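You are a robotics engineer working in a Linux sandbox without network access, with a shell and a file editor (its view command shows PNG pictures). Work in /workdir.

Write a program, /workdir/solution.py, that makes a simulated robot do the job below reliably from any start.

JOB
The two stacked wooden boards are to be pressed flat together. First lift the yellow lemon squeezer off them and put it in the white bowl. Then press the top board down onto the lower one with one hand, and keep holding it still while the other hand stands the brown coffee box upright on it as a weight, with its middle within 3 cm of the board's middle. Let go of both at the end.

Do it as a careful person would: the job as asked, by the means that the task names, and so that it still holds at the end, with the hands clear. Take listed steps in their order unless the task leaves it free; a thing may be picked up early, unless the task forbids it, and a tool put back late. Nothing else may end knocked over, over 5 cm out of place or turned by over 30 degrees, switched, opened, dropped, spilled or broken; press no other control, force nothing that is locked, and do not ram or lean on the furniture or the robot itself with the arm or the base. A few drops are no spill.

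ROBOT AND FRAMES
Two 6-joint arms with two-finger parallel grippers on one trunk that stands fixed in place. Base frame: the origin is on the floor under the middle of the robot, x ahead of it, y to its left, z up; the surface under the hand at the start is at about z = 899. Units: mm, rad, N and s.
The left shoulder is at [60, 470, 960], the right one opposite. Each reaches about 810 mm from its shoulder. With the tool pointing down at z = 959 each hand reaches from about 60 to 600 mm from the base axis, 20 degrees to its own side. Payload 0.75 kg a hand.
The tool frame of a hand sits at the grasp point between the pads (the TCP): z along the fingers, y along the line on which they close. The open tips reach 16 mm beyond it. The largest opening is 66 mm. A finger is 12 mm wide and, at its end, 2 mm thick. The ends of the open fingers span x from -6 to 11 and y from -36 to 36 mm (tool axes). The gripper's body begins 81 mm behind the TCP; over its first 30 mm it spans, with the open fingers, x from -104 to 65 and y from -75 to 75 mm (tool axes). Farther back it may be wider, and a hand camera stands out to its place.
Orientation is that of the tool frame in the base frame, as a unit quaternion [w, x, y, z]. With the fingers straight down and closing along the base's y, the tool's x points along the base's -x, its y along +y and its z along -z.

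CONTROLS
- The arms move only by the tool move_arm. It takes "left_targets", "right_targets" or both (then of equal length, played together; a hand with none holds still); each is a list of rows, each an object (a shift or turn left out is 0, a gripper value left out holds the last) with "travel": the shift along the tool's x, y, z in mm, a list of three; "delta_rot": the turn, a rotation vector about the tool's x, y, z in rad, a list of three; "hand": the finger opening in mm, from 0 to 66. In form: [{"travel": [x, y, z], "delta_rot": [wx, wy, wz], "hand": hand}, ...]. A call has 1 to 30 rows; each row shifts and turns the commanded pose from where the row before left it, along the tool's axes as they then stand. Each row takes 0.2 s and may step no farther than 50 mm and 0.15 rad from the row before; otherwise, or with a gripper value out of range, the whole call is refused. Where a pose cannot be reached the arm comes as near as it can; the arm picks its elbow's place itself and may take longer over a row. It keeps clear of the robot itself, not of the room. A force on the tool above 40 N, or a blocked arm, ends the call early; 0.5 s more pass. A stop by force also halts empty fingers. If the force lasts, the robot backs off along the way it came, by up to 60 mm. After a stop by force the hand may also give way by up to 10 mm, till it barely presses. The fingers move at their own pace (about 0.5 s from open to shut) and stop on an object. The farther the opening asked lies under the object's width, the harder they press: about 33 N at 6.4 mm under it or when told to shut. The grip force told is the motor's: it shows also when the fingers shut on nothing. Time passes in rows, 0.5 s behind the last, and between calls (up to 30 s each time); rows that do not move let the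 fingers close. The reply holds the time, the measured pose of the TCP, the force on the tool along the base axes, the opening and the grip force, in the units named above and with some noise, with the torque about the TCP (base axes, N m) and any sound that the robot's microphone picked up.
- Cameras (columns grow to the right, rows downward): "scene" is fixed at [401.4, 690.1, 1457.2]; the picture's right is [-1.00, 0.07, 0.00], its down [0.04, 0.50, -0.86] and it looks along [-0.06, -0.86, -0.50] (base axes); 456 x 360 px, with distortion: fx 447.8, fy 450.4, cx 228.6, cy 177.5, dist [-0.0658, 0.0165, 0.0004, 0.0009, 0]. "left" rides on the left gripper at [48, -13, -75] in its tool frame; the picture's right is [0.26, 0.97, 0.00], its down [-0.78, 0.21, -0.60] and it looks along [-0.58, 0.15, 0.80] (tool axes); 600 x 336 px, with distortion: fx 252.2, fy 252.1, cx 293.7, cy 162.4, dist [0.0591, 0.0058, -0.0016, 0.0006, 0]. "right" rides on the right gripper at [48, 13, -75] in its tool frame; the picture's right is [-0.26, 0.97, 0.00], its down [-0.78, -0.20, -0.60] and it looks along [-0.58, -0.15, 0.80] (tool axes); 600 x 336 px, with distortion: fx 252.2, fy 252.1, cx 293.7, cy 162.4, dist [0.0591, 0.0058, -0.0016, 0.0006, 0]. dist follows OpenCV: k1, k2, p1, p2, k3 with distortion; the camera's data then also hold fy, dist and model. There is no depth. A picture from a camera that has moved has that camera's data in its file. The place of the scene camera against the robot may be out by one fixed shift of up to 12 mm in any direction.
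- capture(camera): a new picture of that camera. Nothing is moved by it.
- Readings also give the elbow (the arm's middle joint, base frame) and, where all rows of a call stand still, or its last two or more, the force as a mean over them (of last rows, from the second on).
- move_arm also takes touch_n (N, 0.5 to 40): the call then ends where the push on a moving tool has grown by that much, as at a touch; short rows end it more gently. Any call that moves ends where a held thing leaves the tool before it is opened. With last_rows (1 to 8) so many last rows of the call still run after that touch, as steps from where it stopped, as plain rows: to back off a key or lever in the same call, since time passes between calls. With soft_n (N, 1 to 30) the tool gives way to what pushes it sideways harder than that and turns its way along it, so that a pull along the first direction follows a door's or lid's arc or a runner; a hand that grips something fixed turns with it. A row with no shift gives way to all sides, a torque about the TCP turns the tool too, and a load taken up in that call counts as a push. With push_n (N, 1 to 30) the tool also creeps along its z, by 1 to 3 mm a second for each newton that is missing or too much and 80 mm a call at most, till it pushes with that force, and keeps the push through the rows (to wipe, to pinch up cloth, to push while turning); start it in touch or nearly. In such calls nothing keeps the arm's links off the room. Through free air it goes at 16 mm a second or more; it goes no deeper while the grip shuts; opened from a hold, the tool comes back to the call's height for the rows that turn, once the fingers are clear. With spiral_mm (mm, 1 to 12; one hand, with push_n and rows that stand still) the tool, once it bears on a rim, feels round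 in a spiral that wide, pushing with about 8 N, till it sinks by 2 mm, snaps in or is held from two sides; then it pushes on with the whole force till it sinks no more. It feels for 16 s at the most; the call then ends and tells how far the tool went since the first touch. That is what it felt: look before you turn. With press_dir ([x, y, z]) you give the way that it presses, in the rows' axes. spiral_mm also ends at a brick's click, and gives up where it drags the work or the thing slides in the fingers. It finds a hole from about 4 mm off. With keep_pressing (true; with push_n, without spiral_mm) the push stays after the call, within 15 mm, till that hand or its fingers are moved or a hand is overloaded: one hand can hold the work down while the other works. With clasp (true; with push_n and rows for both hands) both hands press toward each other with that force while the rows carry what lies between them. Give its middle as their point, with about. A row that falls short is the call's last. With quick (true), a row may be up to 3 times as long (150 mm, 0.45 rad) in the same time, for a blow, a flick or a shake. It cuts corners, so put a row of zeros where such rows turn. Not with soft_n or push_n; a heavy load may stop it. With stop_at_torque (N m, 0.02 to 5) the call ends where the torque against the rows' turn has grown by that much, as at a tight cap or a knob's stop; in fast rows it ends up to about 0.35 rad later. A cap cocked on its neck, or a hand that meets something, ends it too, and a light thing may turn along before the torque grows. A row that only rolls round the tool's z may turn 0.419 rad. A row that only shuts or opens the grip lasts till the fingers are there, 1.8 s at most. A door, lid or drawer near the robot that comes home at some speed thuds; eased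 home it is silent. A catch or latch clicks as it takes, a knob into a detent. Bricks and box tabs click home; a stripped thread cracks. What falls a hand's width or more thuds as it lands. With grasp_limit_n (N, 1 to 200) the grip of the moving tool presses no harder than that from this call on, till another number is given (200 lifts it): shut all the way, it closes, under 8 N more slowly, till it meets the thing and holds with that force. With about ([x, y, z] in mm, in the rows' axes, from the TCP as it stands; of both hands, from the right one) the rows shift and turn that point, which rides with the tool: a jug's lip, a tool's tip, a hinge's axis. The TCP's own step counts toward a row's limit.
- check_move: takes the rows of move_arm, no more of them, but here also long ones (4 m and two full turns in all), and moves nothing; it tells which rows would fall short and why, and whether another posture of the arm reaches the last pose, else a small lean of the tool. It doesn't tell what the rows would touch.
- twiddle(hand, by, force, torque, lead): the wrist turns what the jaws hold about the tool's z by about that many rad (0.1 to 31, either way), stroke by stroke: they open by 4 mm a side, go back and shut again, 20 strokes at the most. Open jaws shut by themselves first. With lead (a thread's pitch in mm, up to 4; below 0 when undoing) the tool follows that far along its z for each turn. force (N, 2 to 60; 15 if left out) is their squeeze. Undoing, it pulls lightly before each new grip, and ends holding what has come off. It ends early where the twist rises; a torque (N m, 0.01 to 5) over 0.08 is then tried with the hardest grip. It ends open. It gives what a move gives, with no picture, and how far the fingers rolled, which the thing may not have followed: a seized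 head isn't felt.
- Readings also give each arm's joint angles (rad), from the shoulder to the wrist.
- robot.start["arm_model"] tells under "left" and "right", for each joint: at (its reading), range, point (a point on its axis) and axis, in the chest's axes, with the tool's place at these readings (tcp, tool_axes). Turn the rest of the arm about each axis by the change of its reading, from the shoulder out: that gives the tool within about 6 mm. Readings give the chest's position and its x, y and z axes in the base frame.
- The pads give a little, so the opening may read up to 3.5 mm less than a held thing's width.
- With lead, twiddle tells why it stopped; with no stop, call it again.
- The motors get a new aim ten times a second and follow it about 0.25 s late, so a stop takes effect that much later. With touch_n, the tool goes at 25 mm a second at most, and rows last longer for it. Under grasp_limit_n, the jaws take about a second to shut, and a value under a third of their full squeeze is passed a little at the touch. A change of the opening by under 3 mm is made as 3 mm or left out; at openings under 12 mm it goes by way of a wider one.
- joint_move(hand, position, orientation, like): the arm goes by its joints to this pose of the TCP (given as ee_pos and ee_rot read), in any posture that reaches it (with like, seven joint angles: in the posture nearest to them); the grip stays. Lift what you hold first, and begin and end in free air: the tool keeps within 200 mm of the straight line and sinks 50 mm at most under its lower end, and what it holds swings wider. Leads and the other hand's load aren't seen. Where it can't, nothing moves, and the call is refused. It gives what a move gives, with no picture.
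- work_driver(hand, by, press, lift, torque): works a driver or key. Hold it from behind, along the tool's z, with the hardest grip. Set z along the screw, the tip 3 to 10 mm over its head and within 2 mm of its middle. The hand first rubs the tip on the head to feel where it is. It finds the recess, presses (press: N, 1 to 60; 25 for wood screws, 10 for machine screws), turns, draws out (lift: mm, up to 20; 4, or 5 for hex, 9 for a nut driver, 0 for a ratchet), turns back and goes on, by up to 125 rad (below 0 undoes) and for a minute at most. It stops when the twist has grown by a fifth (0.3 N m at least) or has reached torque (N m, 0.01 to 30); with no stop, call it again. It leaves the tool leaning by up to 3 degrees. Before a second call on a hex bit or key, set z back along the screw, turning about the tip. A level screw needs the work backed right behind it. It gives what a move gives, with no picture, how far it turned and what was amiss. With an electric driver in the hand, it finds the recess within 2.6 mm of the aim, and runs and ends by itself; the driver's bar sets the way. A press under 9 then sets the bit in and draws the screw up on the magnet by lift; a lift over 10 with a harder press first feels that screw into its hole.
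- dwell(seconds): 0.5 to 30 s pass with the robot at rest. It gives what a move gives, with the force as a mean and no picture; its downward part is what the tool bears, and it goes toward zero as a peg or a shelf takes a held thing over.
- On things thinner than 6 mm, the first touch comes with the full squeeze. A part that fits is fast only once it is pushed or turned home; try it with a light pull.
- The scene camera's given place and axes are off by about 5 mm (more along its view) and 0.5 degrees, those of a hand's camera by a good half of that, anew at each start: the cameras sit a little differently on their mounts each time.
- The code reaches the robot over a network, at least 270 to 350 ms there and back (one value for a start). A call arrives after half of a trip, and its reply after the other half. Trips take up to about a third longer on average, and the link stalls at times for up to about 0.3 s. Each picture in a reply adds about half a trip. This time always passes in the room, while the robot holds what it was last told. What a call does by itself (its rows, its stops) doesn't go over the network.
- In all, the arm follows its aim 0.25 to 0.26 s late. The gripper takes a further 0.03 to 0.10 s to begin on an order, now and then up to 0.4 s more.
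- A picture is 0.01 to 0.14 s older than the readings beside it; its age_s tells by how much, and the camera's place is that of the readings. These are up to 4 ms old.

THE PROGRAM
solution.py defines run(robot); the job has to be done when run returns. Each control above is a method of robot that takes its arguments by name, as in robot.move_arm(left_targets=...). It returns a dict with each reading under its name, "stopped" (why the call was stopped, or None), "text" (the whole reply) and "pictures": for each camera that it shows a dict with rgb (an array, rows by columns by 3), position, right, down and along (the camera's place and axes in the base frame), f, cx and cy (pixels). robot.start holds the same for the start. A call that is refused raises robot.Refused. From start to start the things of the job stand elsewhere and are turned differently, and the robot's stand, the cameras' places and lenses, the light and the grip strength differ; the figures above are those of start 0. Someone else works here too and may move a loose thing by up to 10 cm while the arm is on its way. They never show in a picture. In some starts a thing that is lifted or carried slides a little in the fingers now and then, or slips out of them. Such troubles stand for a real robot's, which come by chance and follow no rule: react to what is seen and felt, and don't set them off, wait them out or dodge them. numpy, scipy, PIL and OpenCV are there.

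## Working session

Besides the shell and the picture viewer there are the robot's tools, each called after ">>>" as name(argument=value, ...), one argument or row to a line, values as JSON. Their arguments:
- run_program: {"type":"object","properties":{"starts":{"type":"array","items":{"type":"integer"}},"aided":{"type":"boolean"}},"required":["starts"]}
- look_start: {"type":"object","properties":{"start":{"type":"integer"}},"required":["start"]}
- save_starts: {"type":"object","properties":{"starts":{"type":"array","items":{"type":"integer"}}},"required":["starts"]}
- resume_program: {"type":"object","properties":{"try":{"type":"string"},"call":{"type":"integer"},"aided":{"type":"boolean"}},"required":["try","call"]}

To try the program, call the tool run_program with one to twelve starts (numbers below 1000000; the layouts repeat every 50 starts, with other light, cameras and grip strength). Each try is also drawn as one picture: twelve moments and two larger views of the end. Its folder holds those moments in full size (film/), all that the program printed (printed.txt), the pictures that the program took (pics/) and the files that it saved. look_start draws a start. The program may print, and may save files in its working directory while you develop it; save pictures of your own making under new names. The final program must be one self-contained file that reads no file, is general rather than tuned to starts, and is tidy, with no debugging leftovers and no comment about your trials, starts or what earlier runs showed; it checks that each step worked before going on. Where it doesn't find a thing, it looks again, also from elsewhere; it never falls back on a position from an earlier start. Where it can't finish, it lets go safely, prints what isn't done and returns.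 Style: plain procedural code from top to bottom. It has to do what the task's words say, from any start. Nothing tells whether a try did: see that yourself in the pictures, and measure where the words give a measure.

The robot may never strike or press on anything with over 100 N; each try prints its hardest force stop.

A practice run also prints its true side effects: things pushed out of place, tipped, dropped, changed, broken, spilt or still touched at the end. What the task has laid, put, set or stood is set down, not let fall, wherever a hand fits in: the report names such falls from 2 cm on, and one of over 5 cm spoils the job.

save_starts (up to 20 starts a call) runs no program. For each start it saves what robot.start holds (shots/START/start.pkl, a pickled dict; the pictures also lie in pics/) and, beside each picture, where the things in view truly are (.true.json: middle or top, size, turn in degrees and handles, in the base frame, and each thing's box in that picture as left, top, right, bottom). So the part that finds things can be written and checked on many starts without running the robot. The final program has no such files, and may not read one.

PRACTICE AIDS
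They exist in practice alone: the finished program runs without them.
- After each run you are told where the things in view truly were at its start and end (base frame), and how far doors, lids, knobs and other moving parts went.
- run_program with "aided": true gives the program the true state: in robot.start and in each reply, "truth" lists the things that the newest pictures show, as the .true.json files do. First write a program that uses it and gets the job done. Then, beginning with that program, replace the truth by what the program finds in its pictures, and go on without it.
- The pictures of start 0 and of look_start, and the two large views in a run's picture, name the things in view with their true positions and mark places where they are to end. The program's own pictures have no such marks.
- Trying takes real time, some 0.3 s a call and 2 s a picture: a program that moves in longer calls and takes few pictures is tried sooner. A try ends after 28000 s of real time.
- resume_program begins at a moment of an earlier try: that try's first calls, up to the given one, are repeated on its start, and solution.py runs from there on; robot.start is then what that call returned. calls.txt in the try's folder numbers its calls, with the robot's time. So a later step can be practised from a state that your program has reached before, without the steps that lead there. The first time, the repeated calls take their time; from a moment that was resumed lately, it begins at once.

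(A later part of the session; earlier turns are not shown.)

```bash
cd /workdir && ls && ls dev && wc -l dev/main.py dev/main_v4.py && cat dev/main.py
```

```text
dev
pics
runs
shots
solution.py
start0
aided1.py
aided2.py
bowlshape.py
boxstat.py
clear.py
col.py
data.py
digest.py
eval.pkl
evalv.py
exp_press.py
exp_slip.py
fake2.py
fake3.py
fake4.py
fake_sq.py
falsefind.py
ff.pkl
fing.pkl
fing.py
grid.py
kin.py
label.pkl
label.py
label2.pkl
label2.py
lag.py
lib0.py
main.py
main_v1.py
main_v2.py
main_v3.py
main_v4.py
mk.sh
mounts.pkl
off.py
ov.py
ov2.py
refit.py
refit2.py
regress.py
regress2.py
rep.py
replay20.py
rule.py
rule2.py
rule3.py
s1.png
s2.png
s3.png
s4.png
s5.png
scat.py
sheet.py
show.py
slides.py
sqshape.py
t.png
tail.py
viewfit.py
views.py
vis.py
  770 dev/main.py
  723 dev/main_v4.py
 1493 total
"""Put the lemon squeezer in the bowl, hold the top board down and stand the coffee box on it.

The right hand moves the squeezer and presses the board, the left hand moves the box. Things are
found by their colour and by fitting their shape to the outline in a picture. As the arms are soft,
each place is measured against the hand that goes there, and again from close by.
Lengths are in mm, headings and tilts in degrees.
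"""
import itertools

import cv2
import numpy as np
from scipy.ndimage import map_coordinates
from scipy.optimize import least_squares, minimize
from scipy.spatial.transform import Rotation

UP = np.array([0.0, 0.0, 1.0])
LEVEL = np.array([1.0, 1.0, 0.0])
COUNTER_Z = 900
BOARDS_HEIGHT = 24
BOWL_HEIGHT = 59
SQUEEZER_GRIP_HEIGHT = 26
SQUEEZER_CARRY_Z = COUNTER_Z + BOWL_HEIGHT + SQUEEZER_GRIP_HEIGHT + 30
BOX_GRIP_HEIGHT = 105
PRESS_FORCE = 15
# A soft arm that presses straight down creeps outward, so the press leans back against that.
PRESS_WAY = np.array([-0.14, -0.14, -0.98])
SHOULDERS = {'left': np.array([60.0, 470, 960]), 'right': np.array([60.0, -470, 960])}
EASY_REACH = 572

# Outline of one finger as its hand's camera sees it, in tool axes, for an opening of 0.
FINGER = np.array([[14.4, 17.1, -14], [9.3, 0.2, 16.6], [-1.2, 0.1, 16.6], [-15.7, 4.1, -24]])

# A place in a hand's picture (column, row) that the fingers leave free.
AHEAD = (294, 100)


# Shapes

def ring(radius, height):
    angles = np.linspace(0, 2 * np.pi, 24, endpoint=False)
    return np.c_[radius * np.cos(angles), radius * np.sin(angles), np.full(24, height)]


def block(length, width, bottom, top):
    return np.array(list(itertools.product((-length / 2, length / 2), (-width / 2, width / 2), (bottom, top))))


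# For each thing: the points that span its coloured part, the heights on which it may stand,
# the turns from which a search starts, and the groups of things that may stand in front of it.
ON_EITHER = (COUNTER_Z, COUNTER_Z + BOARDS_HEIGHT)
ANY_TURN = (0, 0.8, 1.6, 2.4)
THINGS = {
    'squeezer': {'shape': np.vstack([ring(33, 0), ring(42, 16), ring(3, 36)]),
                 'feet': ON_EITHER, 'yaws': [0], 'fronts': [[], ['bowl']]},
    'bowl': {'shape': np.vstack([ring(53, 22), ring(69, BOWL_HEIGHT)]),
             'feet': [COUNTER_Z], 'yaws': [0], 'fronts': [['squeezer', 'box']]},
    'board': {'shape': block(200, 160, 8, BOARDS_HEIGHT),
              'feet': [COUNTER_Z], 'yaws': ANY_TURN, 'fronts': [['squeezer', 'bowl', 'box']]},
    'box': {'shape': block(85, 50, 0, 140),
            'feet': ON_EITHER, 'yaws': ANY_TURN, 'fronts': [[]]},
}


def apart(a, b):
    return np.hypot(a[0] - b[0], a[1] - b[1])


def in_work_area(spots):
    return (spots[..., 0] > 220) & (spots[..., 0] < 720) & (np.abs(spots[..., 1]) < 480)


# Pictures

def straighten(picture):
    """The picture without its distortion, its lens matrix, its blank border and its axes."""
    lens = np.array([[picture['f'], 0, picture['cx']], [0, picture['fy'], picture['cy']], [0, 0, 1]])
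    dist = np.array(picture['dist'], float)
    rgb = cv2.GaussianBlur(cv2.undistort(picture['rgb'], lens, dist).astype(np.float32), (0, 0), 0.8)
    blank = cv2.undistort(np.full(rgb.shape[:2], 255, np.uint8), lens, dist) < 255
    return rgb, lens, blank, np.array([picture['right'], picture['down'], picture['along']], float)


def pixels(matrix, points):
    projected = points @ matrix.T
    return projected[..., :2] / np.maximum(projected[..., 2:], 1.0)


def sample(image, uv):
    return map_coordinates(image, [uv[..., 1], uv[..., 0]], order=1, mode='nearest')


def on_plane(view, uv, height):
    rays = np.concatenate([uv, np.ones_like(uv[..., :1])], -1) @ np.linalg.inv(view['matrix']).T
    return view['eye'] + rays * (height - view['eye'][2]) / np.minimum(rays[..., 2:], -1e-5)


def finger_outlines(opening):
    finger = FINGER + [0, opening / 2, 0]
    return np.array([finger, finger[::-1] * [1, -1, 1]])


def measure_mount(rig, hand, picture):
    """Find where a hand's camera truly sits on the tool, from the outline of the dark fingers."""
    rgb, lens, _, camera_axes = straighten(picture)
    tcp, axes = tool_pose(rig, hand)
    turn, told = camera_axes @ axes, axes.T @ (picture['position'] - tcp)
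    shade = np.sqrt(rgb.max(2))
    outlines = finger_outlines(opening_of(rig, hand))
    along = np.linspace(0.1, 0.9, 8)[:, None, None, None]
    points = (outlines[:, :-1] * (1 - along) + outlines[:, 1:] * along).reshape(-1, 3)
    sides = np.tile(np.diff(pixels(lens @ turn, outlines - told), axis=1).reshape(-1, 2), (len(along), 1))
    outward = np.c_[-sides[:, 1], sides[:, 0]] / np.linalg.norm(sides, axis=1, keepdims=True)
    place = told
    for step, gap in ((1.5, 3.0), (0.3, 1.5)):
        places = place + step * np.array(list(itertools.product(range(-8, 9), repeat=3)))
        uv = pixels(lens @ turn, points - places[:, None])
        contrast = sample(shade, uv + gap * outward) - sample(shade, uv - gap * outward)
        place = places[contrast.sum(1).argmax()]
    return {'turn': turn, 'matrix': lens @ turn, 'told': told, 'place': place}


def colour_margins(red, yellow, light):
    """By how much each pixel suits each thing (above 0) or doesn't; colours are log ratios against the counter's."""
    hue = red - np.interp(yellow, [-0.3, 0, 0.4, 0.8, 2.4], [-0.3, 0, 0.13, 0.18, 0.25])
    rules = {
        'squeezer': [(-0.11 - hue) / 0.2, (yellow + 0.7 * light - 0.2) / 0.5, (light + 1.2) / 0.4],
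        'bowl': [(-0.1 - 0.6 * red - 0.4 * yellow - 0.2 * light) / 0.12, (0.2 - yellow) / 0.2, (light + 0.8) / 0.4],
        'board': [(0.13 - np.abs(hue)) / 0.2, (yellow + light - 0.3) / 0.5, (light + 1.1) / 0.4],
        'box': [(hue - 0.05) / 0.14, (0.7 - red) / 0.2, (1.8 - yellow) / 0.6, (-0.45 - light) / 0.5, (light + 1.9) / 0.4],
    }
    margins = {name: np.min(rule, 0).astype(np.float32) for name, rule in rules.items()}
    margins['box'] = cv2.morphologyEx(margins['box'], cv2.MORPH_CLOSE, np.ones((7, 7)))
    return margins


def make_view(rig, camera, picture):
    rgb, lens, hidden, camera_axes = straighten(picture)
    eye = pivot = np.array(picture['position'], float)
    mount = rig['mounts'].get(camera)
    if mount:
        axes = camera_axes.T @ mount['turn']
        pivot = eye - axes @ mount['told']
        eye = pivot + axes @ mount['place']
        cover = hidden.astype(np.uint8)
        for uv in pixels(mount['matrix'], finger_outlines(opening_of(rig, camera)) - mount['place']):
            uv[[0, 3]] += 8 * (uv[[0, 3]] - uv[[1, 2]])
            cv2.fillPoly(cover, [uv.round().astype(np.int32)], 1)
        hidden = cv2.dilate(cover, np.ones((7, 7))) > 0
    view = {'matrix': lens @ camera_axes, 'eye': eye, 'pivot': pivot, 'hidden': hidden, 'lean': 0.04 if mount else 0.01}
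    r, g, b = np.log(rgb + 4).transpose(2, 0, 1)
    red, yellow, light = r - g, g - b, np.maximum(r, g)
    light -= np.percentile(light[~hidden], 75)
    if camera not in rig['tints']:
        spots = on_plane(view, np.indices(hidden.shape)[::-1].transpose(1, 2, 0), COUNTER_Z)
        counter = in_work_area(spots) & ~hidden & (light > -0.7) & (yellow < 0.9)
        rig['tints'][camera] = np.median(red[counter]), np.median(yellow[counter])
    view['margins'] = colour_margins(red - rig['tints'][camera][0], yellow - rig['tints'][camera][1], light)
    view['dark'] = light < -0.85
    return view


def look(rig, camera):
    return make_view(rig, camera, rig['robot'].capture(camera=camera)['pictures'][camera])


# Finding things. A pose is x, y, z of the foot, the yaw, and two angles by which the camera leans unknowingly.

def drawn(view, points, pose):
    placed = points @ Rotation.from_rotvec(pose[3] * UP).as_matrix().T + pose[:3]
    leaned = (placed - view['pivot']) @ Rotation.from_rotvec([pose[4], pose[5], 0]).as_matrix().T
    return pixels(view['matrix'], leaned + view['pivot'] - view['eye'])


def silhouette(view, name, pose, shrink=1):
    hull = cv2.convexHull((drawn(view, THINGS[name]['shape'], pose) / shrink).round().astype(np.int32))
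    return cv2.fillConvexPoly(np.zeros(view['hidden'][::shrink, ::shrink].shape, np.uint8), hull, 1) > 0


def readings(view, name):
    """Ways to read a view for a thing: its colour as it is, looser and stricter, since glare shifts it.

    Each has the match of the pixels, from 0 to 1, and those that tell nothing, as something may stand in front.
    """
    for slack, others in itertools.product((0, 0.4, -0.4, 0.8), THINGS[name]['fronts']):
        match = np.clip(0.5 + view['margins'][name] + slack, 0, 1)
        fronts = [view['margins'][other] > 0 for other in others] + [view['dark'] & (name != 'box')]
        front = cv2.morphologyEx((np.any(fronts, 0) & (match < 0.5)).astype(np.uint8), cv2.MORPH_OPEN, np.ones((7, 7)))
        yield dict(view, match=match, unknown=view['hidden'] | (front > 0))


def fit_area(view, name, start, span):
    """Shift and turn a thing's shape till it covers its colour best."""
    votes = np.where(view['unknown'], -0.1, 2 * view['match'] - 1)[::3, ::3]
    steps = np.diag(np.r_[span, 0, 0])[:4]

    def cost(change):
        return 2 * change @ change - votes[silhouette(view, name, start + change @ steps, 3)].sum()

    options = {'initial_simplex': np.eye(5)[:, :4] - 0.2, 'xatol': 0.05, 'fatol': 2}
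    return start + minimize(cost, np.zeros(4), method='Nelder-Mead', options=options).x @ steps


def outline(view, name, pose):
    """Points along the outline of a thing's shape, and the outward direction in the picture at each."""
    shape = THINGS[name]['shape']
    uv = drawn(view, shape, pose)
    loop = cv2.convexHull(uv.astype(np.float32), returnPoints=False)[:, 0]
    loop = np.r_[loop, loop[0]]
    sides = np.diff(uv[loop], axis=0)
    way = np.r_[0, np.cumsum(np.linalg.norm(sides, axis=1))]
    marks = np.arange(0, way[-1], max(3, way[-1] / 600))
    points = np.array([np.interp(marks, way, shape[loop, axis]) for axis in range(3)]).T
    sides = sides[np.searchsorted(way, marks, side='right') - 1]
    return points, np.c_[sides[:, 1], -sides[:, 0]] / np.linalg.norm(sides, axis=1, keepdims=True)


def fit_outline(view, name, pose, expected, spread):
    """Draw a thing's outline onto the edges of its colour; None where the picture doesn't bear it out."""
    match, unknown = view['match'], view['unknown']
    unsure = cv2.dilate(unknown.astype(np.float32), np.ones((3, 3)))
    unsure[:3] = unsure[-3:] = unsure[:, :3] = unsure[:, -3:] = 1
    for reach in (14, 8, 4, 3):
        points, outward = outline(view, name, pose)
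        uv = drawn(view, points, pose)
        offsets = np.arange(-reach, reach + 0.1, 0.25)
        across = outward[:, None]
        lines = uv[:, None] + offsets[:, None] * across
        drop = sum(sample(match, lines - gap * across) - sample(match, lines + gap * across) for gap in (0.7, 2)) / 2
        drop *= sample(unsure, lines) == 0
        best = np.arange(len(uv)), (drop * (1 - 0.3 * (offsets / reach) ** 2)).argmax(1)
        seen = sample(unsure, uv) == 0
        used = seen & (drop[best] > 0.2)
        if used.sum() < 10:
            return None
        points, outward, edge = points[used], outward[used], lines[best][used]

        def misses(trial):
            return ((drawn(view, points, trial) - edge) * outward).sum(1)

        def residuals(trial):
            miss = misses(trial) * 3 / reach
            return np.r_[np.sign(miss) * np.sqrt(np.log1p(miss ** 2)) * reach / 9, (trial - expected) / spread]

        pose = least_squares(residuals, pose, x_scale=[5, 5, 5, 0.05, 0.03, 0.03], max_nfev=12).x
    inside = silhouette(view, name, pose) & ~unknown
    filled = (match[inside] > 0.5).sum() / max(inside.sum(), 1)
    edged = (np.abs(misses(pose)) < 2).sum() / seen.sum()
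    strain = np.linalg.norm((pose - expected) / spread)
    if filled < 0.7 or edged < 0.6 or strain > 4.5:
        return None
    return {'pose': pose, 'at': pose[:3], 'seen': seen.mean(), 'view': view,
            'score': filled * edged * np.sqrt(seen.mean()) - 0.01 * strain ** 2}


def best_of(fits):
    return max(filter(None, fits), key=lambda fit: fit['score'], default=None)


def best_reading(view, name, fits_in):
    """The best fit from the readings of a view, which are tried in turn till one is convincing."""
    best = None
    for reading in readings(view, name):
        best = best_of([best, *fits_in(reading)])
        if best and best['score'] > 0.75 * np.sqrt(best['seen']):
            break
    return best


def fits_on_patches(view, name):
    thing = THINGS[name]
    spread = [300, 300, 6 + np.ptp(thing['feet']) / 3, 3, view['lean'], view['lean']]
    patches = ((view['match'] > 0.5) & ~view['unknown']).astype(np.uint8)
    _, _, stats, middles = cv2.connectedComponentsWithStats(cv2.morphologyEx(patches, cv2.MORPH_OPEN, np.ones((3, 3))))
    for area, middle in zip(stats[1:, cv2.CC_STAT_AREA], middles[1:]):
        for height, yaw in itertools.product(thing['feet'], thing['yaws']):
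            spot = on_plane(view, middle, height + thing['shape'][:, 2].mean())
            start = np.array([spot[0], spot[1], height, yaw, 0, 0])
            if area > 40 and in_work_area(spot) and area > 0.15 * silhouette(view, name, start).sum():
                pose = fit_area(view, name, start, [30, 30, 0, 0.5])
                fit = fit_outline(view, name, pose, np.r_[pose[:2], np.mean(thing['feet']), pose[3:]], spread)
                if fit and fit['seen'] > 0.45 and fit['score'] > max(0.58, 0.66 * np.sqrt(fit['seen'])):
                    yield fit


def find(view, name):
    """Search the whole work area in a view for a thing."""
    return best_reading(view, name, lambda reading: fits_on_patches(reading, name))


def fit_near(view, name, expected, spread):
    def fits_in(reading):
        starts = expected, fit_area(reading, name, expected, spread[:4])
        return [fit_outline(reading, name, start, expected, spread) for start in starts]

    return best_reading(view, name, fits_in)


def follow(view, name, pose, shift, rise=6):
    """Find a thing again, even if it is mostly hidden, about as far from a known pose as is given."""
    return fit_near(view, name, np.r_[pose[:4], 0, 0], [shift, shift, rise, 0.07, view['lean'], view['lean']])


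def squeezer_spots(view, near):
    """Where the squeezer's colour lies near a place, at the height of its rim; this serves however it leans."""
< truncated lines 377-496 >
...ig, hand):
    """Lower a held thing gently till it sinks no more; whether it is still in the fingers then."""
    for _ in range(8):
        height = tool_pose(rig, hand)[0][2]
        if holds(rig, hand):
            push(rig, hand, -UP, 3, 14)
        if height - tool_pose(rig, hand)[0][2] < 4:
            break
    return holds(rig, hand)


def rise(rig, hand, height):
    tcp, axes = tool_pose(rig, hand)
    if tcp[2] < height:
        settle(rig, hand, np.r_[tcp[:2], height], axes, 15, step=10)


def back_off(rig, hand, distance):
    tcp, axes = tool_pose(rig, hand)
    settle(rig, hand, tcp - distance * axes[:, 2], axes, 15, step=12)


# Looking for things and closing in on them

def aim_camera(rig, hand, target, distance):
    """Place the hand so that its camera has the target in free view."""
    mount = rig['mounts'][hand]
    sight = np.linalg.solve(mount['matrix'], [*AHEAD, 1])
    offset = mount['place'] + distance * sight / np.linalg.norm(sight)
    heading = bearing(hand, target) if hand == 'right' else bearing(hand, target) / 2 - 45
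    poses = []
    for axes in (pointing(heading, tilt) for tilt in range(10, 46, 3)):
        tcp = target - axes @ offset
        poses.append((np.r_[tcp[:2], max(tcp[2], COUNTER_Z + 190)], axes))
    settle(rig, hand, *min(poses, key=lambda pose: stretch(hand, *pose)), 30, step=25)


def seek(rig, hand, name):
    """Get a good view of a thing: where it was last seen, where the scene camera sees it, or round about."""
    height = np.mean(THINGS[name]['feet']) + THINGS[name]['shape'][:, 2].mean()
    own_side = ([300, -60], [650, 420]) if hand == 'left' else ([300, -400], [650, 200])
    for detour in (0, 0), (0, 0), (70, 0), (0, 70), (0, -70), (-70, 0), (0, 200), (0, -200), (0, 0):
        believed = rig['places'][name]
        aim_camera(rig, hand, np.r_[np.clip(believed[:2] + detour, *own_side), height], 370 if name == 'board' else 290)
        fit = find(look(rig, hand), name)
        confirmed = fit and fit['seen'] > 0.6 and apart(fit['at'], believed) < 80
        if not confirmed:
            fit = best_of([fit, find(look(rig, 'scene'), name)])
        if fit:
            rig['places'][name] = fit['at']
        if confirmed:
            return fit
    return None


def close_in(rig, hand, name, fit, height, axes, stand_offs, play):
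    """Bring the open fingers round a thing, centring them on it anew at each stand-off; False if it has moved."""
    planned = fit['at']
    for stage, stand_off in enumerate(stand_offs):
        within, shift = (3, 5) if stage else (8, 15)
        for _ in range(3):
            aimed = fit['at']
            settle(rig, hand, aimed + height * UP + stand_off, axes, within, 2 * within)
            fit = follow(look(rig, hand), name, fit['pose'], shift, rise=0.7 * shift)
            if not fit:
                return False
            rig['places'][name] = fit['at']
            if apart(fit['at'], planned) > 28:
                return False
            aside = (tool_pose(rig, hand)[0] - stand_off - fit['at']) @ axes[:, 1]
            if abs(aside) < 0.8 * shift and apart(fit['at'], aimed) < shift + 3:
                break
    settle(rig, hand, fit['at'] + height * UP, axes, play, step=8)
    return apart(tool_pose(rig, hand)[0], fit['at']) < 3 * play


# The steps of the job

def steepest(place, least_tilt=20):
    """The heading and the least tilt with which the right hand gets to a place with ease."""
    return easiest('right', place, [(bearing('right', place), tilt) for tilt in range(least_tilt, 56, 2)])


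def take_squeezer(rig, squeezer):
    """Grip the squeezer by its cone; gives the tilt of the hand, or None."""
    heading, tilt = steepest(squeezer['at'] + SQUEEZER_GRIP_HEIGHT * UP)
    axes = pointing(heading, tilt)
    open_to(rig, 'right', 52)
    stand_offs = axes @ [22, 0, -62], 18 * UP - axes @ [-6, 0, 8] * LEVEL
    if close_in(rig, 'right', 'squeezer', squeezer, SQUEEZER_GRIP_HEIGHT, axes, stand_offs, 2):
        grip(rig, 'right', 15)
        if holds(rig, 'right') and 28 < opening_of(rig, 'right') < 44:
            return tilt
    return None


def lower_into_bowl(rig, bowl, tilt):
    """Carry the held squeezer over the bowl and lower it; whether it then rests on the bottom, still held.

    The load hides most of the bowl. So a doubt about its place counts, unless a free look has cleared it before.
    """
    over = np.r_[bowl['at'][:2], SQUEEZER_CARRY_Z]
    axes = pointing(*steepest(over, max(tilt - 12, 20)))
    rise(rig, 'right', SQUEEZER_CARRY_Z + 5)
    if not carry(rig, 'right', over, axes, 5, 8, step=25):
        return False
    below = follow(look(rig, 'right'), 'bowl', bowl['pose'], 12)
    if not below or apart(below['at'], over) > 20:
        if all(apart(over, doubted) > 12 for doubted in rig['doubts']):
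            rig['doubts'].append(over)
            return False
        below = bowl
    bottom = below['at'] + (SQUEEZER_GRIP_HEIGHT + 7) * UP
    carry(rig, 'right', bottom + 15 * UP, axes, 4, step=10)
    return set_down(rig, 'right') and tool_pose(rig, 'right')[0][2] < bottom[2] + 18


def put_back(rig, tcp, axes):
    """Set the squeezer, if it is still held, down where it was taken up."""
    rise(rig, 'right', SQUEEZER_CARRY_Z - 10)
    carry(rig, 'right', np.r_[tcp[:2], SQUEEZER_CARRY_Z], axes, 5, 8)
    carry(rig, 'right', tcp + 15 * UP, axes, 4, step=10)
    set_down(rig, 'right')


def move_squeezer(rig, squeezer, bowl):
    """One attempt, which ends with the hand open and clear; whether the squeezer was set down in the bowl."""
    laid = False
    tilt = take_squeezer(rig, squeezer)
    if tilt:
        taken = tool_pose(rig, 'right')
        laid = lower_into_bowl(rig, bowl, tilt)
        if not laid:
            put_back(rig, *taken)
        rig['places']['squeezer'] = tool_pose(rig, 'right')[0]
    if rig['gripping']['right']:
        release(rig, 'right')
    rise(rig, 'right', COUNTER_Z + 140)
    open_to(rig, 'right', 66)
    return laid


def draw_onto_board(rig):
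    """Hook the shut fingers into the dish of a squeezer that leans beside the board, and draw it onto the board."""
    middle, hook = rig['places']['board'], rig['places']['squeezer']
    aim_camera(rig, 'right', np.r_[hook[:2], COUNTER_Z + 30], 290)
    axes = pointing(*steepest(np.r_[middle[:2], COUNTER_Z + 45]))
    for height in (110, 70, 45, 30):
        spots = squeezer_spots(look(rig, 'right'), hook)
        if spots is None:
            return False
        rim = spots[apart(spots.T, middle).argmin()]
        way = (middle - rim) * LEVEL / apart(middle, rim)
        hook = rim - 17 * way
        settle(rig, 'right', hook + height * UP - 16 * axes[:, 2], axes, 4, 8)
    open_to(rig, 'right', 0)
    set_down(rig, 'right')
    for _ in range(3):
        push(rig, 'right', -UP, 2, 8)
    push(rig, 'right', -UP, 2, 20, (middle - rim) * LEVEL + 15 * way)
    rig['places']['squeezer'] = tool_pose(rig, 'right')[0]
    rise(rig, 'right', COUNTER_Z + 140)
    open_to(rig, 'right', 66)
    return True


def has_squeezer(bowl):
    view = bowl['view']
    yellow = (view['margins']['squeezer'] > 0) & silhouette(view, 'bowl', bowl['pose'])
    return yellow.sum() > 0.5 * silhouette(view, 'squeezer', bowl['pose'] + [0, 0, 7, 0, 0, 0]).sum()


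def put_squeezer_in_bowl(rig):
    """A squeezer that has slipped from the fingers is taken up again and set down, wherever it fell."""
    bowl = seek(rig, 'right', 'bowl')
    for _ in range(10):
        if not bowl:
            return False
        squeezer = seek(rig, 'right', 'squeezer')
        laid = False
        if squeezer and not 45 < apart(squeezer['at'], bowl['at']) < 105:
            laid = move_squeezer(rig, squeezer, bowl)
        elif has_squeezer(bowl) or not draw_onto_board(rig):
            break
        bowl = seek(rig, 'right', 'bowl')
        if laid and (not bowl or has_squeezer(bowl)):
            return True
    return bool(bowl) and has_squeezer(bowl)


def bear_on_board(rig):
    push(rig, 'right', PRESS_WAY, PRESS_FORCE, 18, keep_pressing=True)
    rig['pressing'] = not rig['now']['stopped'] and rig['now']['right_wrist_force'][2] > 0.6 * PRESS_FORCE


def ease_off_board(rig):
    tcp, axes = tool_pose(rig, 'right')
    if tcp[2] < COUNTER_Z + 70:
        move(rig, 'right', tcp - 65 * PRESS_WAY, axes, step=10)
    rise(rig, 'right', COUNTER_Z + 110)


def pressing_spot(board):
    """A spot near the near right corner of the board, which leaves its middle free."""
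    corners = Rotation.from_rotvec(board['pose'][3] * UP).apply(block(152, 110, BOARDS_HEIGHT, BOARDS_HEIGHT)) + board['at']
    return min(corners, key=lambda corner: corner[0] + corner[1])


def press_board(rig):
    """Press the shut fingers on the top board, and keep them there."""
    for _ in range(3):
        ease_off_board(rig)
        board = seek(rig, 'right', 'board')
        if not board:
            return False
        spot = pressing_spot(board)
        axes = pointing(*easiest('right', spot, [(heading, 40, -90) for heading in range(8, 45, 4)]))
        from_tips = 3 * UP - 16 * axes[:, 2]
        settle(rig, 'right', spot + from_tips + [-30, 0, 90], axes, 15, step=25)
        board = follow(look(rig, 'right'), 'board', board['pose'], 12)
        if not board or apart(pressing_spot(board), spot) > 30:
            continue
        touch = pressing_spot(board) + from_tips
        open_to(rig, 'right', 0)
        settle(rig, 'right', touch + 15 * UP, axes, 4, 6)
        bear_on_board(rig)
        if rig['pressing'] and abs(tool_pose(rig, 'right')[0][2] - touch[2]) < 14:
            rig['pressed'] = board
            return True
    return False


def take_box(rig, box):
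    """Grip the box across its thickness, high up; gives the heading and tilt of the hand, or None."""
    square = (np.degrees(box['pose'][3]) + 150) % 180 - 150
    inward = np.sign(bearing('left', box['at']) - square)
    choices = [(square + inward * skew, tilt) for skew, tilt in ((0, 45), (4, 45), (4, 52), (8, 52), (8, 60), (12, 60))]
    angles = easiest('left', box['at'] + BOX_GRIP_HEIGHT * UP, choices)
    axes = pointing(*angles)
    # The open fingers leave little room, so their tips come beside the box only at the last stand-off.
    stand_offs = axes @ [32, 0, -115], axes @ [0, 0, -84], axes @ [0, 0, -60]
    if close_in(rig, 'left', 'box', box, BOX_GRIP_HEIGHT, axes, stand_offs, 4):
        grip(rig, 'left', 20)
        if 44 < opening_of(rig, 'left') < 54:
            return angles
        open_to(rig, 'left', 66)
    back_off(rig, 'left', 110)
    return None


def box_hang(rig, hang):
    """How far the foot of the held box lies under the TCP, as it may have slid in the fingers."""
    tcp = tool_pose(rig, 'left')[0]
    fit = follow(look(rig, 'left'), 'box', np.r_[tcp - hang * UP, yaw_of(rig, 'left')], 4, rise=15)
    return max(hang, tcp[2] - fit['at'][2]) if fit else hang


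def lower_onto_board(rig, board, heading, tilt):
    """Carry the held box over the middle of the pressed board and stand it there; whether that was done.

    A box that slides to the fingertips as it is lifted is put back instead, for a new grip.
    """
    middle, hang = np.r_[crossing(board, rig['pressed'])[:2], board['at'][2] + BOARDS_HEIGHT], BOX_GRIP_HEIGHT
    last_heading, _ = easiest('left', middle + (hang + 38) * UP, [(turned, tilt) for turned in range(-90, -50, 2)])
    start = tool_pose(rig, 'left')[0]
    for share in (0, 0.35, 0.7, 1):
        axes = pointing(heading + share * (last_heading - heading), tilt)
        place = (start + share * (middle - start))[:2]
        if not carry(rig, 'left', np.r_[place, middle[2] + hang + 38], axes, 4 if share == 1 else 12, 12, step=12):
            return False
        hang, before = box_hang(rig, hang), hang
        if share == 0 and hang > BOX_GRIP_HEIGHT + 30:
            set_down(rig, 'left')
            return False
        if hang > before + 8 and share < 1:
            rise(rig, 'left', middle[2] + hang + 43)
    if not rig['pressing']:
        bear_on_board(rig)
    settle(rig, 'left', middle + (hang + 10) * UP, axes, 4, 6, step=8)
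    return set_down(rig, 'left') and rig['pressing']


def box_on_middle(rig, board):
    """Whether a new look shows the box, just let go, standing upright near the middle of the board."""
    yaw = yaw_of(rig, 'left')
    aim_camera(rig, 'left', board['at'] + BOARDS_HEIGHT * UP, 370)
    board = follow(look(rig, 'left'), 'board', board['pose'], 10)
    if not board:
        return False
    expected = np.r_[board['at'] + BOARDS_HEIGHT * UP, yaw, board['pose'][4:]]
    box = fit_near(board['view'], 'box', expected, [25, 25, 3, 0.2, 0.008, 0.008])
    return bool(box) and apart(box['at'], board['at']) < 23


def stand_box_on_board(rig):
    board = seek(rig, 'left', 'board')
    if not board or (apart(board['at'], rig['pressed']['at']) > 50 and not press_board(rig)):
        return False
    for _ in range(6):
        box = seek(rig, 'left', 'box')
        if not box:
            return False
        angles = take_box(rig, box)
        if angles:
            stood = lower_onto_board(rig, board, *angles)
            rig['places']['box'] = tool_pose(rig, 'left')[0]
            open_to(rig, 'left', 66)
            back_off(rig, 'left', 110)
            if stood and box_on_middle(rig, board):
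                return True
    return False


def let_go(rig):
    """Set down whatever is still held, and take both hands clear."""
    for hand in ('left', 'right'):
        if set_down(rig, hand):
            release(rig, hand)
    ease_off_board(rig)
    for hand in ('left', 'right'):
        if tool_pose(rig, hand)[0][2] < COUNTER_Z + 180:
            back_off(rig, hand, 110)


def run(robot):
    rig = {'robot': robot, 'now': robot.start, 'mounts': {}, 'tints': {}, 'places': {}, 'doubts': [],
           'gripping': {'left': False, 'right': False}, 'pressing': False, 'pressed': None}
    pictures = robot.start['pictures']
    for hand in ('left', 'right'):
        rig['mounts'][hand] = measure_mount(rig, hand, pictures[hand])
    views = [make_view(rig, camera, picture) for camera, picture in pictures.items()]
    for name in ('board', 'squeezer', 'bowl', 'box'):
        fit = best_of(find(view, name) for view in views)
        rig['places'][name] = fit['at'] if fit else rig['places'].get('board', np.array([450.0, 0, COUNTER_Z]))

    steps = [(put_squeezer_in_bowl, 'put the lemon squeezer in the bowl'),
             (press_board, 'press the top board down'),
             (stand_box_on_board, 'stand the coffee box on the middle of the board')]
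    try:
        settle(rig, 'left', SHOULDERS['left'] + [190, -140, 190], pointing(-50, 5), 30, step=25)
        while steps and steps[0][0](rig):
            steps.pop(0)
    except robot.Refused as refusal:
        print('A move was refused:', refusal)
    let_go(rig)
    for _, words in steps:
        print('Not done:', words)
```

```bash
cd /workdir && cat dev/tail.py && cat dev/fake4.py && cat dev/mk.sh && diff dev/main_v4.py dev/main.py
```

```text
# ---- development logging ----
import pickle as _pk, sys as _sys
_LOG=[];_TXT=[];_TR={}
_NM={'lemon squeezer':'squeezer','cereal bowl':'bowl','wooden board':'board','ground coffee box':'box'}
def _where():
    f=_sys._getframe(2);n=[]
    while f:
        if f.f_code.co_name in('put_squeezer_in_bowl','take_squeezer','lower_into_bowl','press_board','take_box','lower_onto_board','stand_box_on_board','let_go','seek','close_in','rise','back_off','box_hang','box_on_middle','right_box','free_squeezer','ease_off_board','set_down','put_back','draw_onto_board'): n.append(f.f_code.co_name+':%d'%f.f_lineno)
        f=f.f_back
    return '<'.join(n[:2])
def _truth(r):
    for t in r.get('truth') or []:
        if t['name'] in _NM and not(t['name']=='wooden board' and t['centre'][2]<912): _TR[_NM[t['name']]]=t
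class _Robot:
    def __init__(s,r): s.r=r;s.start=r.start;s.Refused=r.Refused;_LOG.append(('start',r.start));_truth(r.start)
    def capture(s,camera):
        r=s.r.capture(camera=camera);_LOG.append(('cap '+_where(),r));_truth(r)
        _TXT.append('%d cap %s %s '%(len(_LOG)-1,camera,_where())+' '.join('%s%s t%d'%(_NM[t['name']],[round(c) for c in t['centre']],t['tilt']) for t in r.get('truth') or [] if t['name'] in('lemon squeezer','ground coffee box')));return r
    def __getattr__(s,name):
        def call(**k):
            r=getattr(s.r,name)(**k);_LOG.append((_where(),r));h='left' if 'left_targets' in k else 'right'
            _TXT.append('%d   mv %s t%.0f %s %s F%s w%.1f %s %s %s'%(len(_LOG)-1,h[0],r['t'],_where(),[round(c) for c in r[h+'_ee_pos']],[round(c) for c in r[h+'_wrist_force']],r[h+'_gripper_width'],'push' if 'push_n' in k else '',('STOP '+r['stopped'][:90]) if r['stopped'] else '',r.get('sound') or ''));return r
        return call
def _wrap(f):
    def g(view,name,*a,**k):
        fit=f(view,name,*a,**k);t=_TR.get(name);s='None'
        if fit:
            s='at %s yaw %.0f lean %s seen %.2f score %.2f'%(np.round(fit['at']).astype(int),np.degrees(fit['pose'][3]),np.degrees(fit['pose'][4:]).round(1),fit['seen'],fit['score'])
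            if a: s+=' shift %s'%np.round(fit['at']-a[0][:3],1)
            if t: s+=' err %s'%np.round(fit['at']-[*t['centre'][:2],t['foot_top_z'][0]-12*(name=='board')]).astype(int)
        _TXT.append('%d     %s %s %s'%(len(_LOG)-1,f.__name__,name,s));_FITS.append((len(_LOG)-1,f.__name__,name,a,k,fit and fit['pose']));return fit
    return g
_fn=fit_near
def fit_near(view,name,*a):
    fit=_fn(view,name,*a)
    if _sys._getframe(1).f_code.co_name=='box_on_middle':
        b=_sys._getframe(1).f_locals['board'];_TXT.append('     CHECK measured %s true %s'%(fit and np.round(fit['at']-b['at'])[:2],np.array(_TR['box']['centre'][:2])-_TR['board']['centre'][:2] if _TR else ''))
    return fit
def _peek(f):
    def g(rig,hand,*a,**k):
        r=rig['robot'].r.capture(camera=hand);n='coffee' if hand=='left' else 'squeezer'
        _TXT.append('     PEEK before %s %s'%(f.__name__,[(t['centre'],t['yaw'],t['tilt']) for t in r.get('truth') or [] if n in t['name']]))
        return f(rig,hand,*a,**k)
    return g
grip=_peek(grip);back_off=_peek(back_off)
_FITS=[];find=_wrap(find);follow=_wrap(follow);_run=run
def run(robot):
    try: _run(_Robot(robot))
    finally:
        _pk.dump(_LOG,open('log.pkl','wb'));_pk.dump(_FITS,open('fits.pkl','wb'));open('trace.txt','w').write('\n'.join(_TXT)+'\n')

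# staged drops between board and bowl
import random as _rnd, time as _time
_rnd.seed(_time.time());_lib=lower_into_bowl;_drops=[0]
def _tr(rig,tag):
    T={}
    for c in('scene','right'):
        for t in rig['robot'].r.capture(camera=c)['truth']: T[t['name']+('' if t['name']!='wooden board' or t['centre'][2]>912 else '2')]=t
    _TXT.append('     TRUE %s '%tag+' '.join('%s%s t%d'%(n[:6],[round(c) for c in T[n]['centre']],T[n]['tilt']) for n in('lemon squeezer','cereal bowl','wooden board') if n in T))
def lower_into_bowl(rig,bowl,tilt):
    _drops[0]+=1
    if _drops[0]>NDROP: return _lib(rig,bowl,tilt)
    b=np.array(_TR['bowl']['centre']);w=(np.array(_TR['board']['centre'])-b)*LEVEL;w/=np.linalg.norm(w)
    D=_rnd.uniform(*DRANGE);at=np.r_[(b+D*w)[:2],SQUEEZER_CARRY_Z-5]
    rise(rig,'right',SQUEEZER_CARRY_Z+5)
    if carry(rig,'right',at,pointing(*steepest(at,max(tilt-6,20))),4,8,step=25):
        release(rig,'right');_tr(rig,'drop D=%.0f'%D)
    return False
_dob=draw_onto_board
def draw_onto_board(rig):
    r=_dob(rig);_tr(rig,'drawn %s'%r);return r
def press_board(rig): return False
NDROP=3;DRANGE=(50,115)
cd /workdir && cat dev/main.py dev/tail.py > solution.py && python3 -c "import solution"
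302a303,315
> def squeezer_spots(view, near):
>     """Where the squeezer's colour lies near a place, at the height of its rim; this serves however it leans."""
>     patches = ((view['margins']['squeezer'] > 0) & ~view['hidden']).astype(np.uint8)
>     uv = np.argwhere(cv2.morphologyEx(patches, cv2.MORPH_OPEN, np.ones((7, 7))))[:, ::-1]
>     spots = on_plane(view, uv, COUNTER_Z + 38)
>     for reach in (140, 60):
>         spots = spots[apart(spots.T, near) < reach]
>         if len(spots) < 400:
>             return None
>         near = np.median(spots, 0)
>     return spots
> 
> 
405,406c418,421
< def push(rig, hand, way, force, rows, **options):
<     send(rig, hand, [{}] * rows, push_n=force, press_dir=(tool_pose(rig, hand)[1].T @ way).tolist(), **options)
---
> def push(rig, hand, way, force, rows, shift=(0, 0, 0), **options):
>     axes = tool_pose(rig, hand)[1]
>     row = {'travel': (axes.T @ shift / rows).tolist()}
>     send(rig, hand, [row] * rows, push_n=force, press_dir=(axes.T @ way).tolist(), **options)
486a502,506
> def steepest(place, least_tilt=20):
>     """The heading and the least tilt with which the right hand gets to a place with ease."""
>     return easiest('right', place, [(bearing('right', place), tilt) for tilt in range(least_tilt, 56, 2)])
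> 
> 
489,490c509
<     place = squeezer['at'] + SQUEEZER_GRIP_HEIGHT * UP
<     heading, tilt = easiest('right', place, [(bearing('right', place), tilt) for tilt in range(20, 56, 2)])
---
>     heading, tilt = steepest(squeezer['at'] + SQUEEZER_GRIP_HEIGHT * UP)
507c526
<     axes = pointing(*easiest('right', over, [(bearing('right', over), t) for t in range(max(tilt - 12, 20), 56, 2)]))
---
>     axes = pointing(*steepest(over, max(tilt - 12, 20)))
546a566,589
> def draw_onto_board(rig):
>     """Hook the shut fingers into the dish of a squeezer that leans beside the board, and draw it onto the board."""
>     middle, hook = rig['places']['board'], rig['places']['squeezer']
>     aim_camera(rig, 'right', np.r_[hook[:2], COUNTER_Z + 30], 290)
>     axes = pointing(*steepest(np.r_[middle[:2], COUNTER_Z + 45]))
>     for height in (110, 70, 45, 30):
>         spots = squeezer_spots(look(rig, 'right'), hook)
>         if spots is None:
>             return False
>         rim = spots[apart(spots.T, middle).argmin()]
>         way = (middle - rim) * LEVEL / apart(middle, rim)
>         hook = rim - 17 * way
>         settle(rig, 'right', hook + height * UP - 16 * axes[:, 2], axes, 4, 8)
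>     open_to(rig, 'right', 0)
>     set_down(rig, 'right')
>     for _ in range(3):
>         push(rig, 'right', -UP, 2, 8)
>     push(rig, 'right', -UP, 2, 20, (middle - rim) * LEVEL + 15 * way)
>     rig['places']['squeezer'] = tool_pose(rig, 'right')[0]
>     rise(rig, 'right', COUNTER_Z + 140)
>     open_to(rig, 'right', 66)
>     return True
> 
> 
556,558c599,606
<     for _ in range(8):
<         squeezer = bowl and seek(rig, 'right', 'squeezer')
<         if not squeezer:
---
>     for _ in range(10):
>         if not bowl:
>             return False
>         squeezer = seek(rig, 'right', 'squeezer')
>         laid = False
>         if squeezer and not 45 < apart(squeezer['at'], bowl['at']) < 105:
>             laid = move_squeezer(rig, squeezer, bowl)
>         elif has_squeezer(bowl) or not draw_onto_board(rig):
560d607
<         laid = move_squeezer(rig, squeezer, bowl)
```

```bash
cd /workdir && sed -n 300,440p dev/main.py; ls runs | tail -30
```

```text
    return fit_near(view, name, np.r_[pose[:4], 0, 0], [shift, shift, rise, 0.07, view['lean'], view['lean']])


def squeezer_spots(view, near):
    """Where the squeezer's colour lies near a place, at the height of its rim; this serves however it leans."""
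    patches = ((view['margins']['squeezer'] > 0) & ~view['hidden']).astype(np.uint8)
    uv = np.argwhere(cv2.morphologyEx(patches, cv2.MORPH_OPEN, np.ones((7, 7))))[:, ::-1]
    spots = on_plane(view, uv, COUNTER_Z + 38)
    for reach in (140, 60):
        spots = spots[apart(spots.T, near) < reach]
        if len(spots) < 400:
            return None
        near = np.median(spots, 0)
    return spots


def crossing(*fits):
    """One place from the fits of several cameras, each of which tells its distance better than its direction."""
    sights = [(fit['at'] - fit['view']['eye']) * LEVEL for fit in fits]
    weights = [np.outer(sight, sight) / (sight @ sight) + 0.1 * np.eye(3) for sight in sights]
    return np.linalg.solve(sum(weights), sum(weight @ fit['at'] for weight, fit in zip(weights, fits)))


# Moving

def tool_pose(rig, hand):
    w, x, y, z = rig['now'][hand + '_ee_rot']
    return np.array(rig['now'][hand + '_ee_pos'], float), Rotation.from_quat([x, y, z, w]).as_matrix()


def yaw_of(rig, hand):
    along = tool_pose(rig, hand)[1][:, 2]
    return np.arctan2(along[1], along[0])


def opening_of(rig, hand):
    return rig['now'][hand + '_gripper_width']


def holds(rig, hand):
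    return rig['gripping'][hand] and opening_of(rig, hand) > 1.5


def pointing(heading, tilt, roll=0):
    """Tool axes with the fingers tilted from straight down toward a heading."""
    return Rotation.from_euler('ZYZ', [heading, 180 - tilt, roll], degrees=True).as_matrix()


def bearing(hand, place):
    return np.degrees(np.arctan2(place[1] - SHOULDERS[hand][1], place[0] - SHOULDERS[hand][0]))


def stretch(hand, tcp, axes):
    """How far the wrist would lie beyond its easy reach from the shoulder; 0 within it."""
    return max(0, np.linalg.norm(tcp - 200 * axes[:, 2] - SHOULDERS[hand]) - EASY_REACH)


def easiest(hand, tcp, choices):
    """The first (heading, tilt[, roll]) with which the hand reaches a place with ease, else the nearest to it."""
    return min(choices, key=lambda angles: stretch(hand, tcp, pointing(*angles)))


def send(rig, hand, rows, **options):
    rig['now'] = rig['robot'].move_arm(**{hand + '_targets': rows}, **options)
    stopped = rig['now']['stopped']
    if stopped and 'left the tool' in stopped:
        rig['gripping'][hand] = False
    if stopped or hand == 'right':
        rig['pressing'] = False


def move(rig, hand, tcp, axes, step=25):
    """Go straight toward a pose by as much as the measured pose lacks."""
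    start, start_axes = tool_pose(rig, hand)
    turn = Rotation.from_matrix(start_axes.T @ axes).as_rotvec()
    count = int(np.clip(np.ceil(max(np.linalg.norm(tcp - start) / step, np.linalg.norm(turn) / 0.12)), 1, 30))
    rows = []
    for row in range(count):
        row_axes = start_axes @ Rotation.from_rotvec(turn * row / count).as_matrix()
        rows.append({'travel': (row_axes.T @ (tcp - start) / count).tolist(), 'delta_rot': (turn / count).tolist()})
    send(rig, hand, rows)


def settle(rig, hand, tcp, axes, within, height_within=None, step=15):
    """Move on against the joints' friction till the hand is at a pose, or rests on something above it."""
    held = holds(rig, hand)
    for _ in range(9):
        move(rig, hand, tcp, axes, step)
        reached = tool_pose(rig, hand)[0]
        above = reached[2] - tcp[2]
        if apart(reached, tcp) < within and abs(above) < (height_within or within):
            return
        if (above > 0 and rig['now'][hand + '_wrist_force'][2] > 14) or (held and not holds(rig, hand)):
            return


def carry(rig, hand, *goal, **options):
    """Settle with a held thing; whether it is still in the fingers."""
    if holds(rig, hand):
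        settle(rig, hand, *goal, **options)
    return holds(rig, hand)


def open_to(rig, hand, opening):
    rig['gripping'][hand] = False
    send(rig, hand, [{'hand': opening}], grasp_limit_n=200)


def grip(rig, hand, force):
    rig['gripping'][hand] = True
    send(rig, hand, [{'hand': 0}], grasp_limit_n=force)


def release(rig, hand):
    """Open no wider than it takes to let go: spread in the squeezer's dish, the fingers would wedge there."""
    open_to(rig, hand, 66 if hand == 'left' else min(opening_of(rig, hand) + 8, 66))


def push(rig, hand, way, force, rows, shift=(0, 0, 0), **options):
    axes = tool_pose(rig, hand)[1]
    row = {'travel': (axes.T @ shift / rows).tolist()}
    send(rig, hand, [row] * rows, push_n=force, press_dir=(axes.T @ way).tolist(), **options)


def set_down(rig, hand):
    """Lower a held thing gently till it sinks no more; whether it is still in the fingers then."""
    for _ in range(8):
        height = tool_pose(rig, hand)[0][2]
        if holds(rig, hand):
            push(rig, hand, -UP, 3, 14)
        if height - tool_pose(rig, hand)[0][2] < 4:
            break
    return holds(rig, hand)


def rise(rig, hand, height):
    tcp, axes = tool_pose(rig, hand)
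    if tcp[2] < height:
        settle(rig, hand, np.r_[tcp[:2], height], axes, 15, step=10)


024_start20
025_start20
026_start21
027_start21
028_start21
029_start21
030_start21
031_start109
031_start110
031_start120
031_start156
031_start20
031_start59
031_start70
031_start71
032_start170
032_start59
032_start77
033_start32
033_start33
033_start34
033_start35
033_start36
033_start37
033_start38
033_start39
033_start40
033_start41
033_start42
033_start43
```

```bash
cd /workdir && sh dev/mk.sh && cat dev/fake4.py >> solution.py && python3 -c "import solution" && tail -5 solution.py
```

```text
_dob=draw_onto_board
def draw_onto_board(rig):
    r=_dob(rig);_tr(rig,'drawn %s'%r);return r
def press_board(rig): return False
NDROP=3;DRANGE=(50,115)
```

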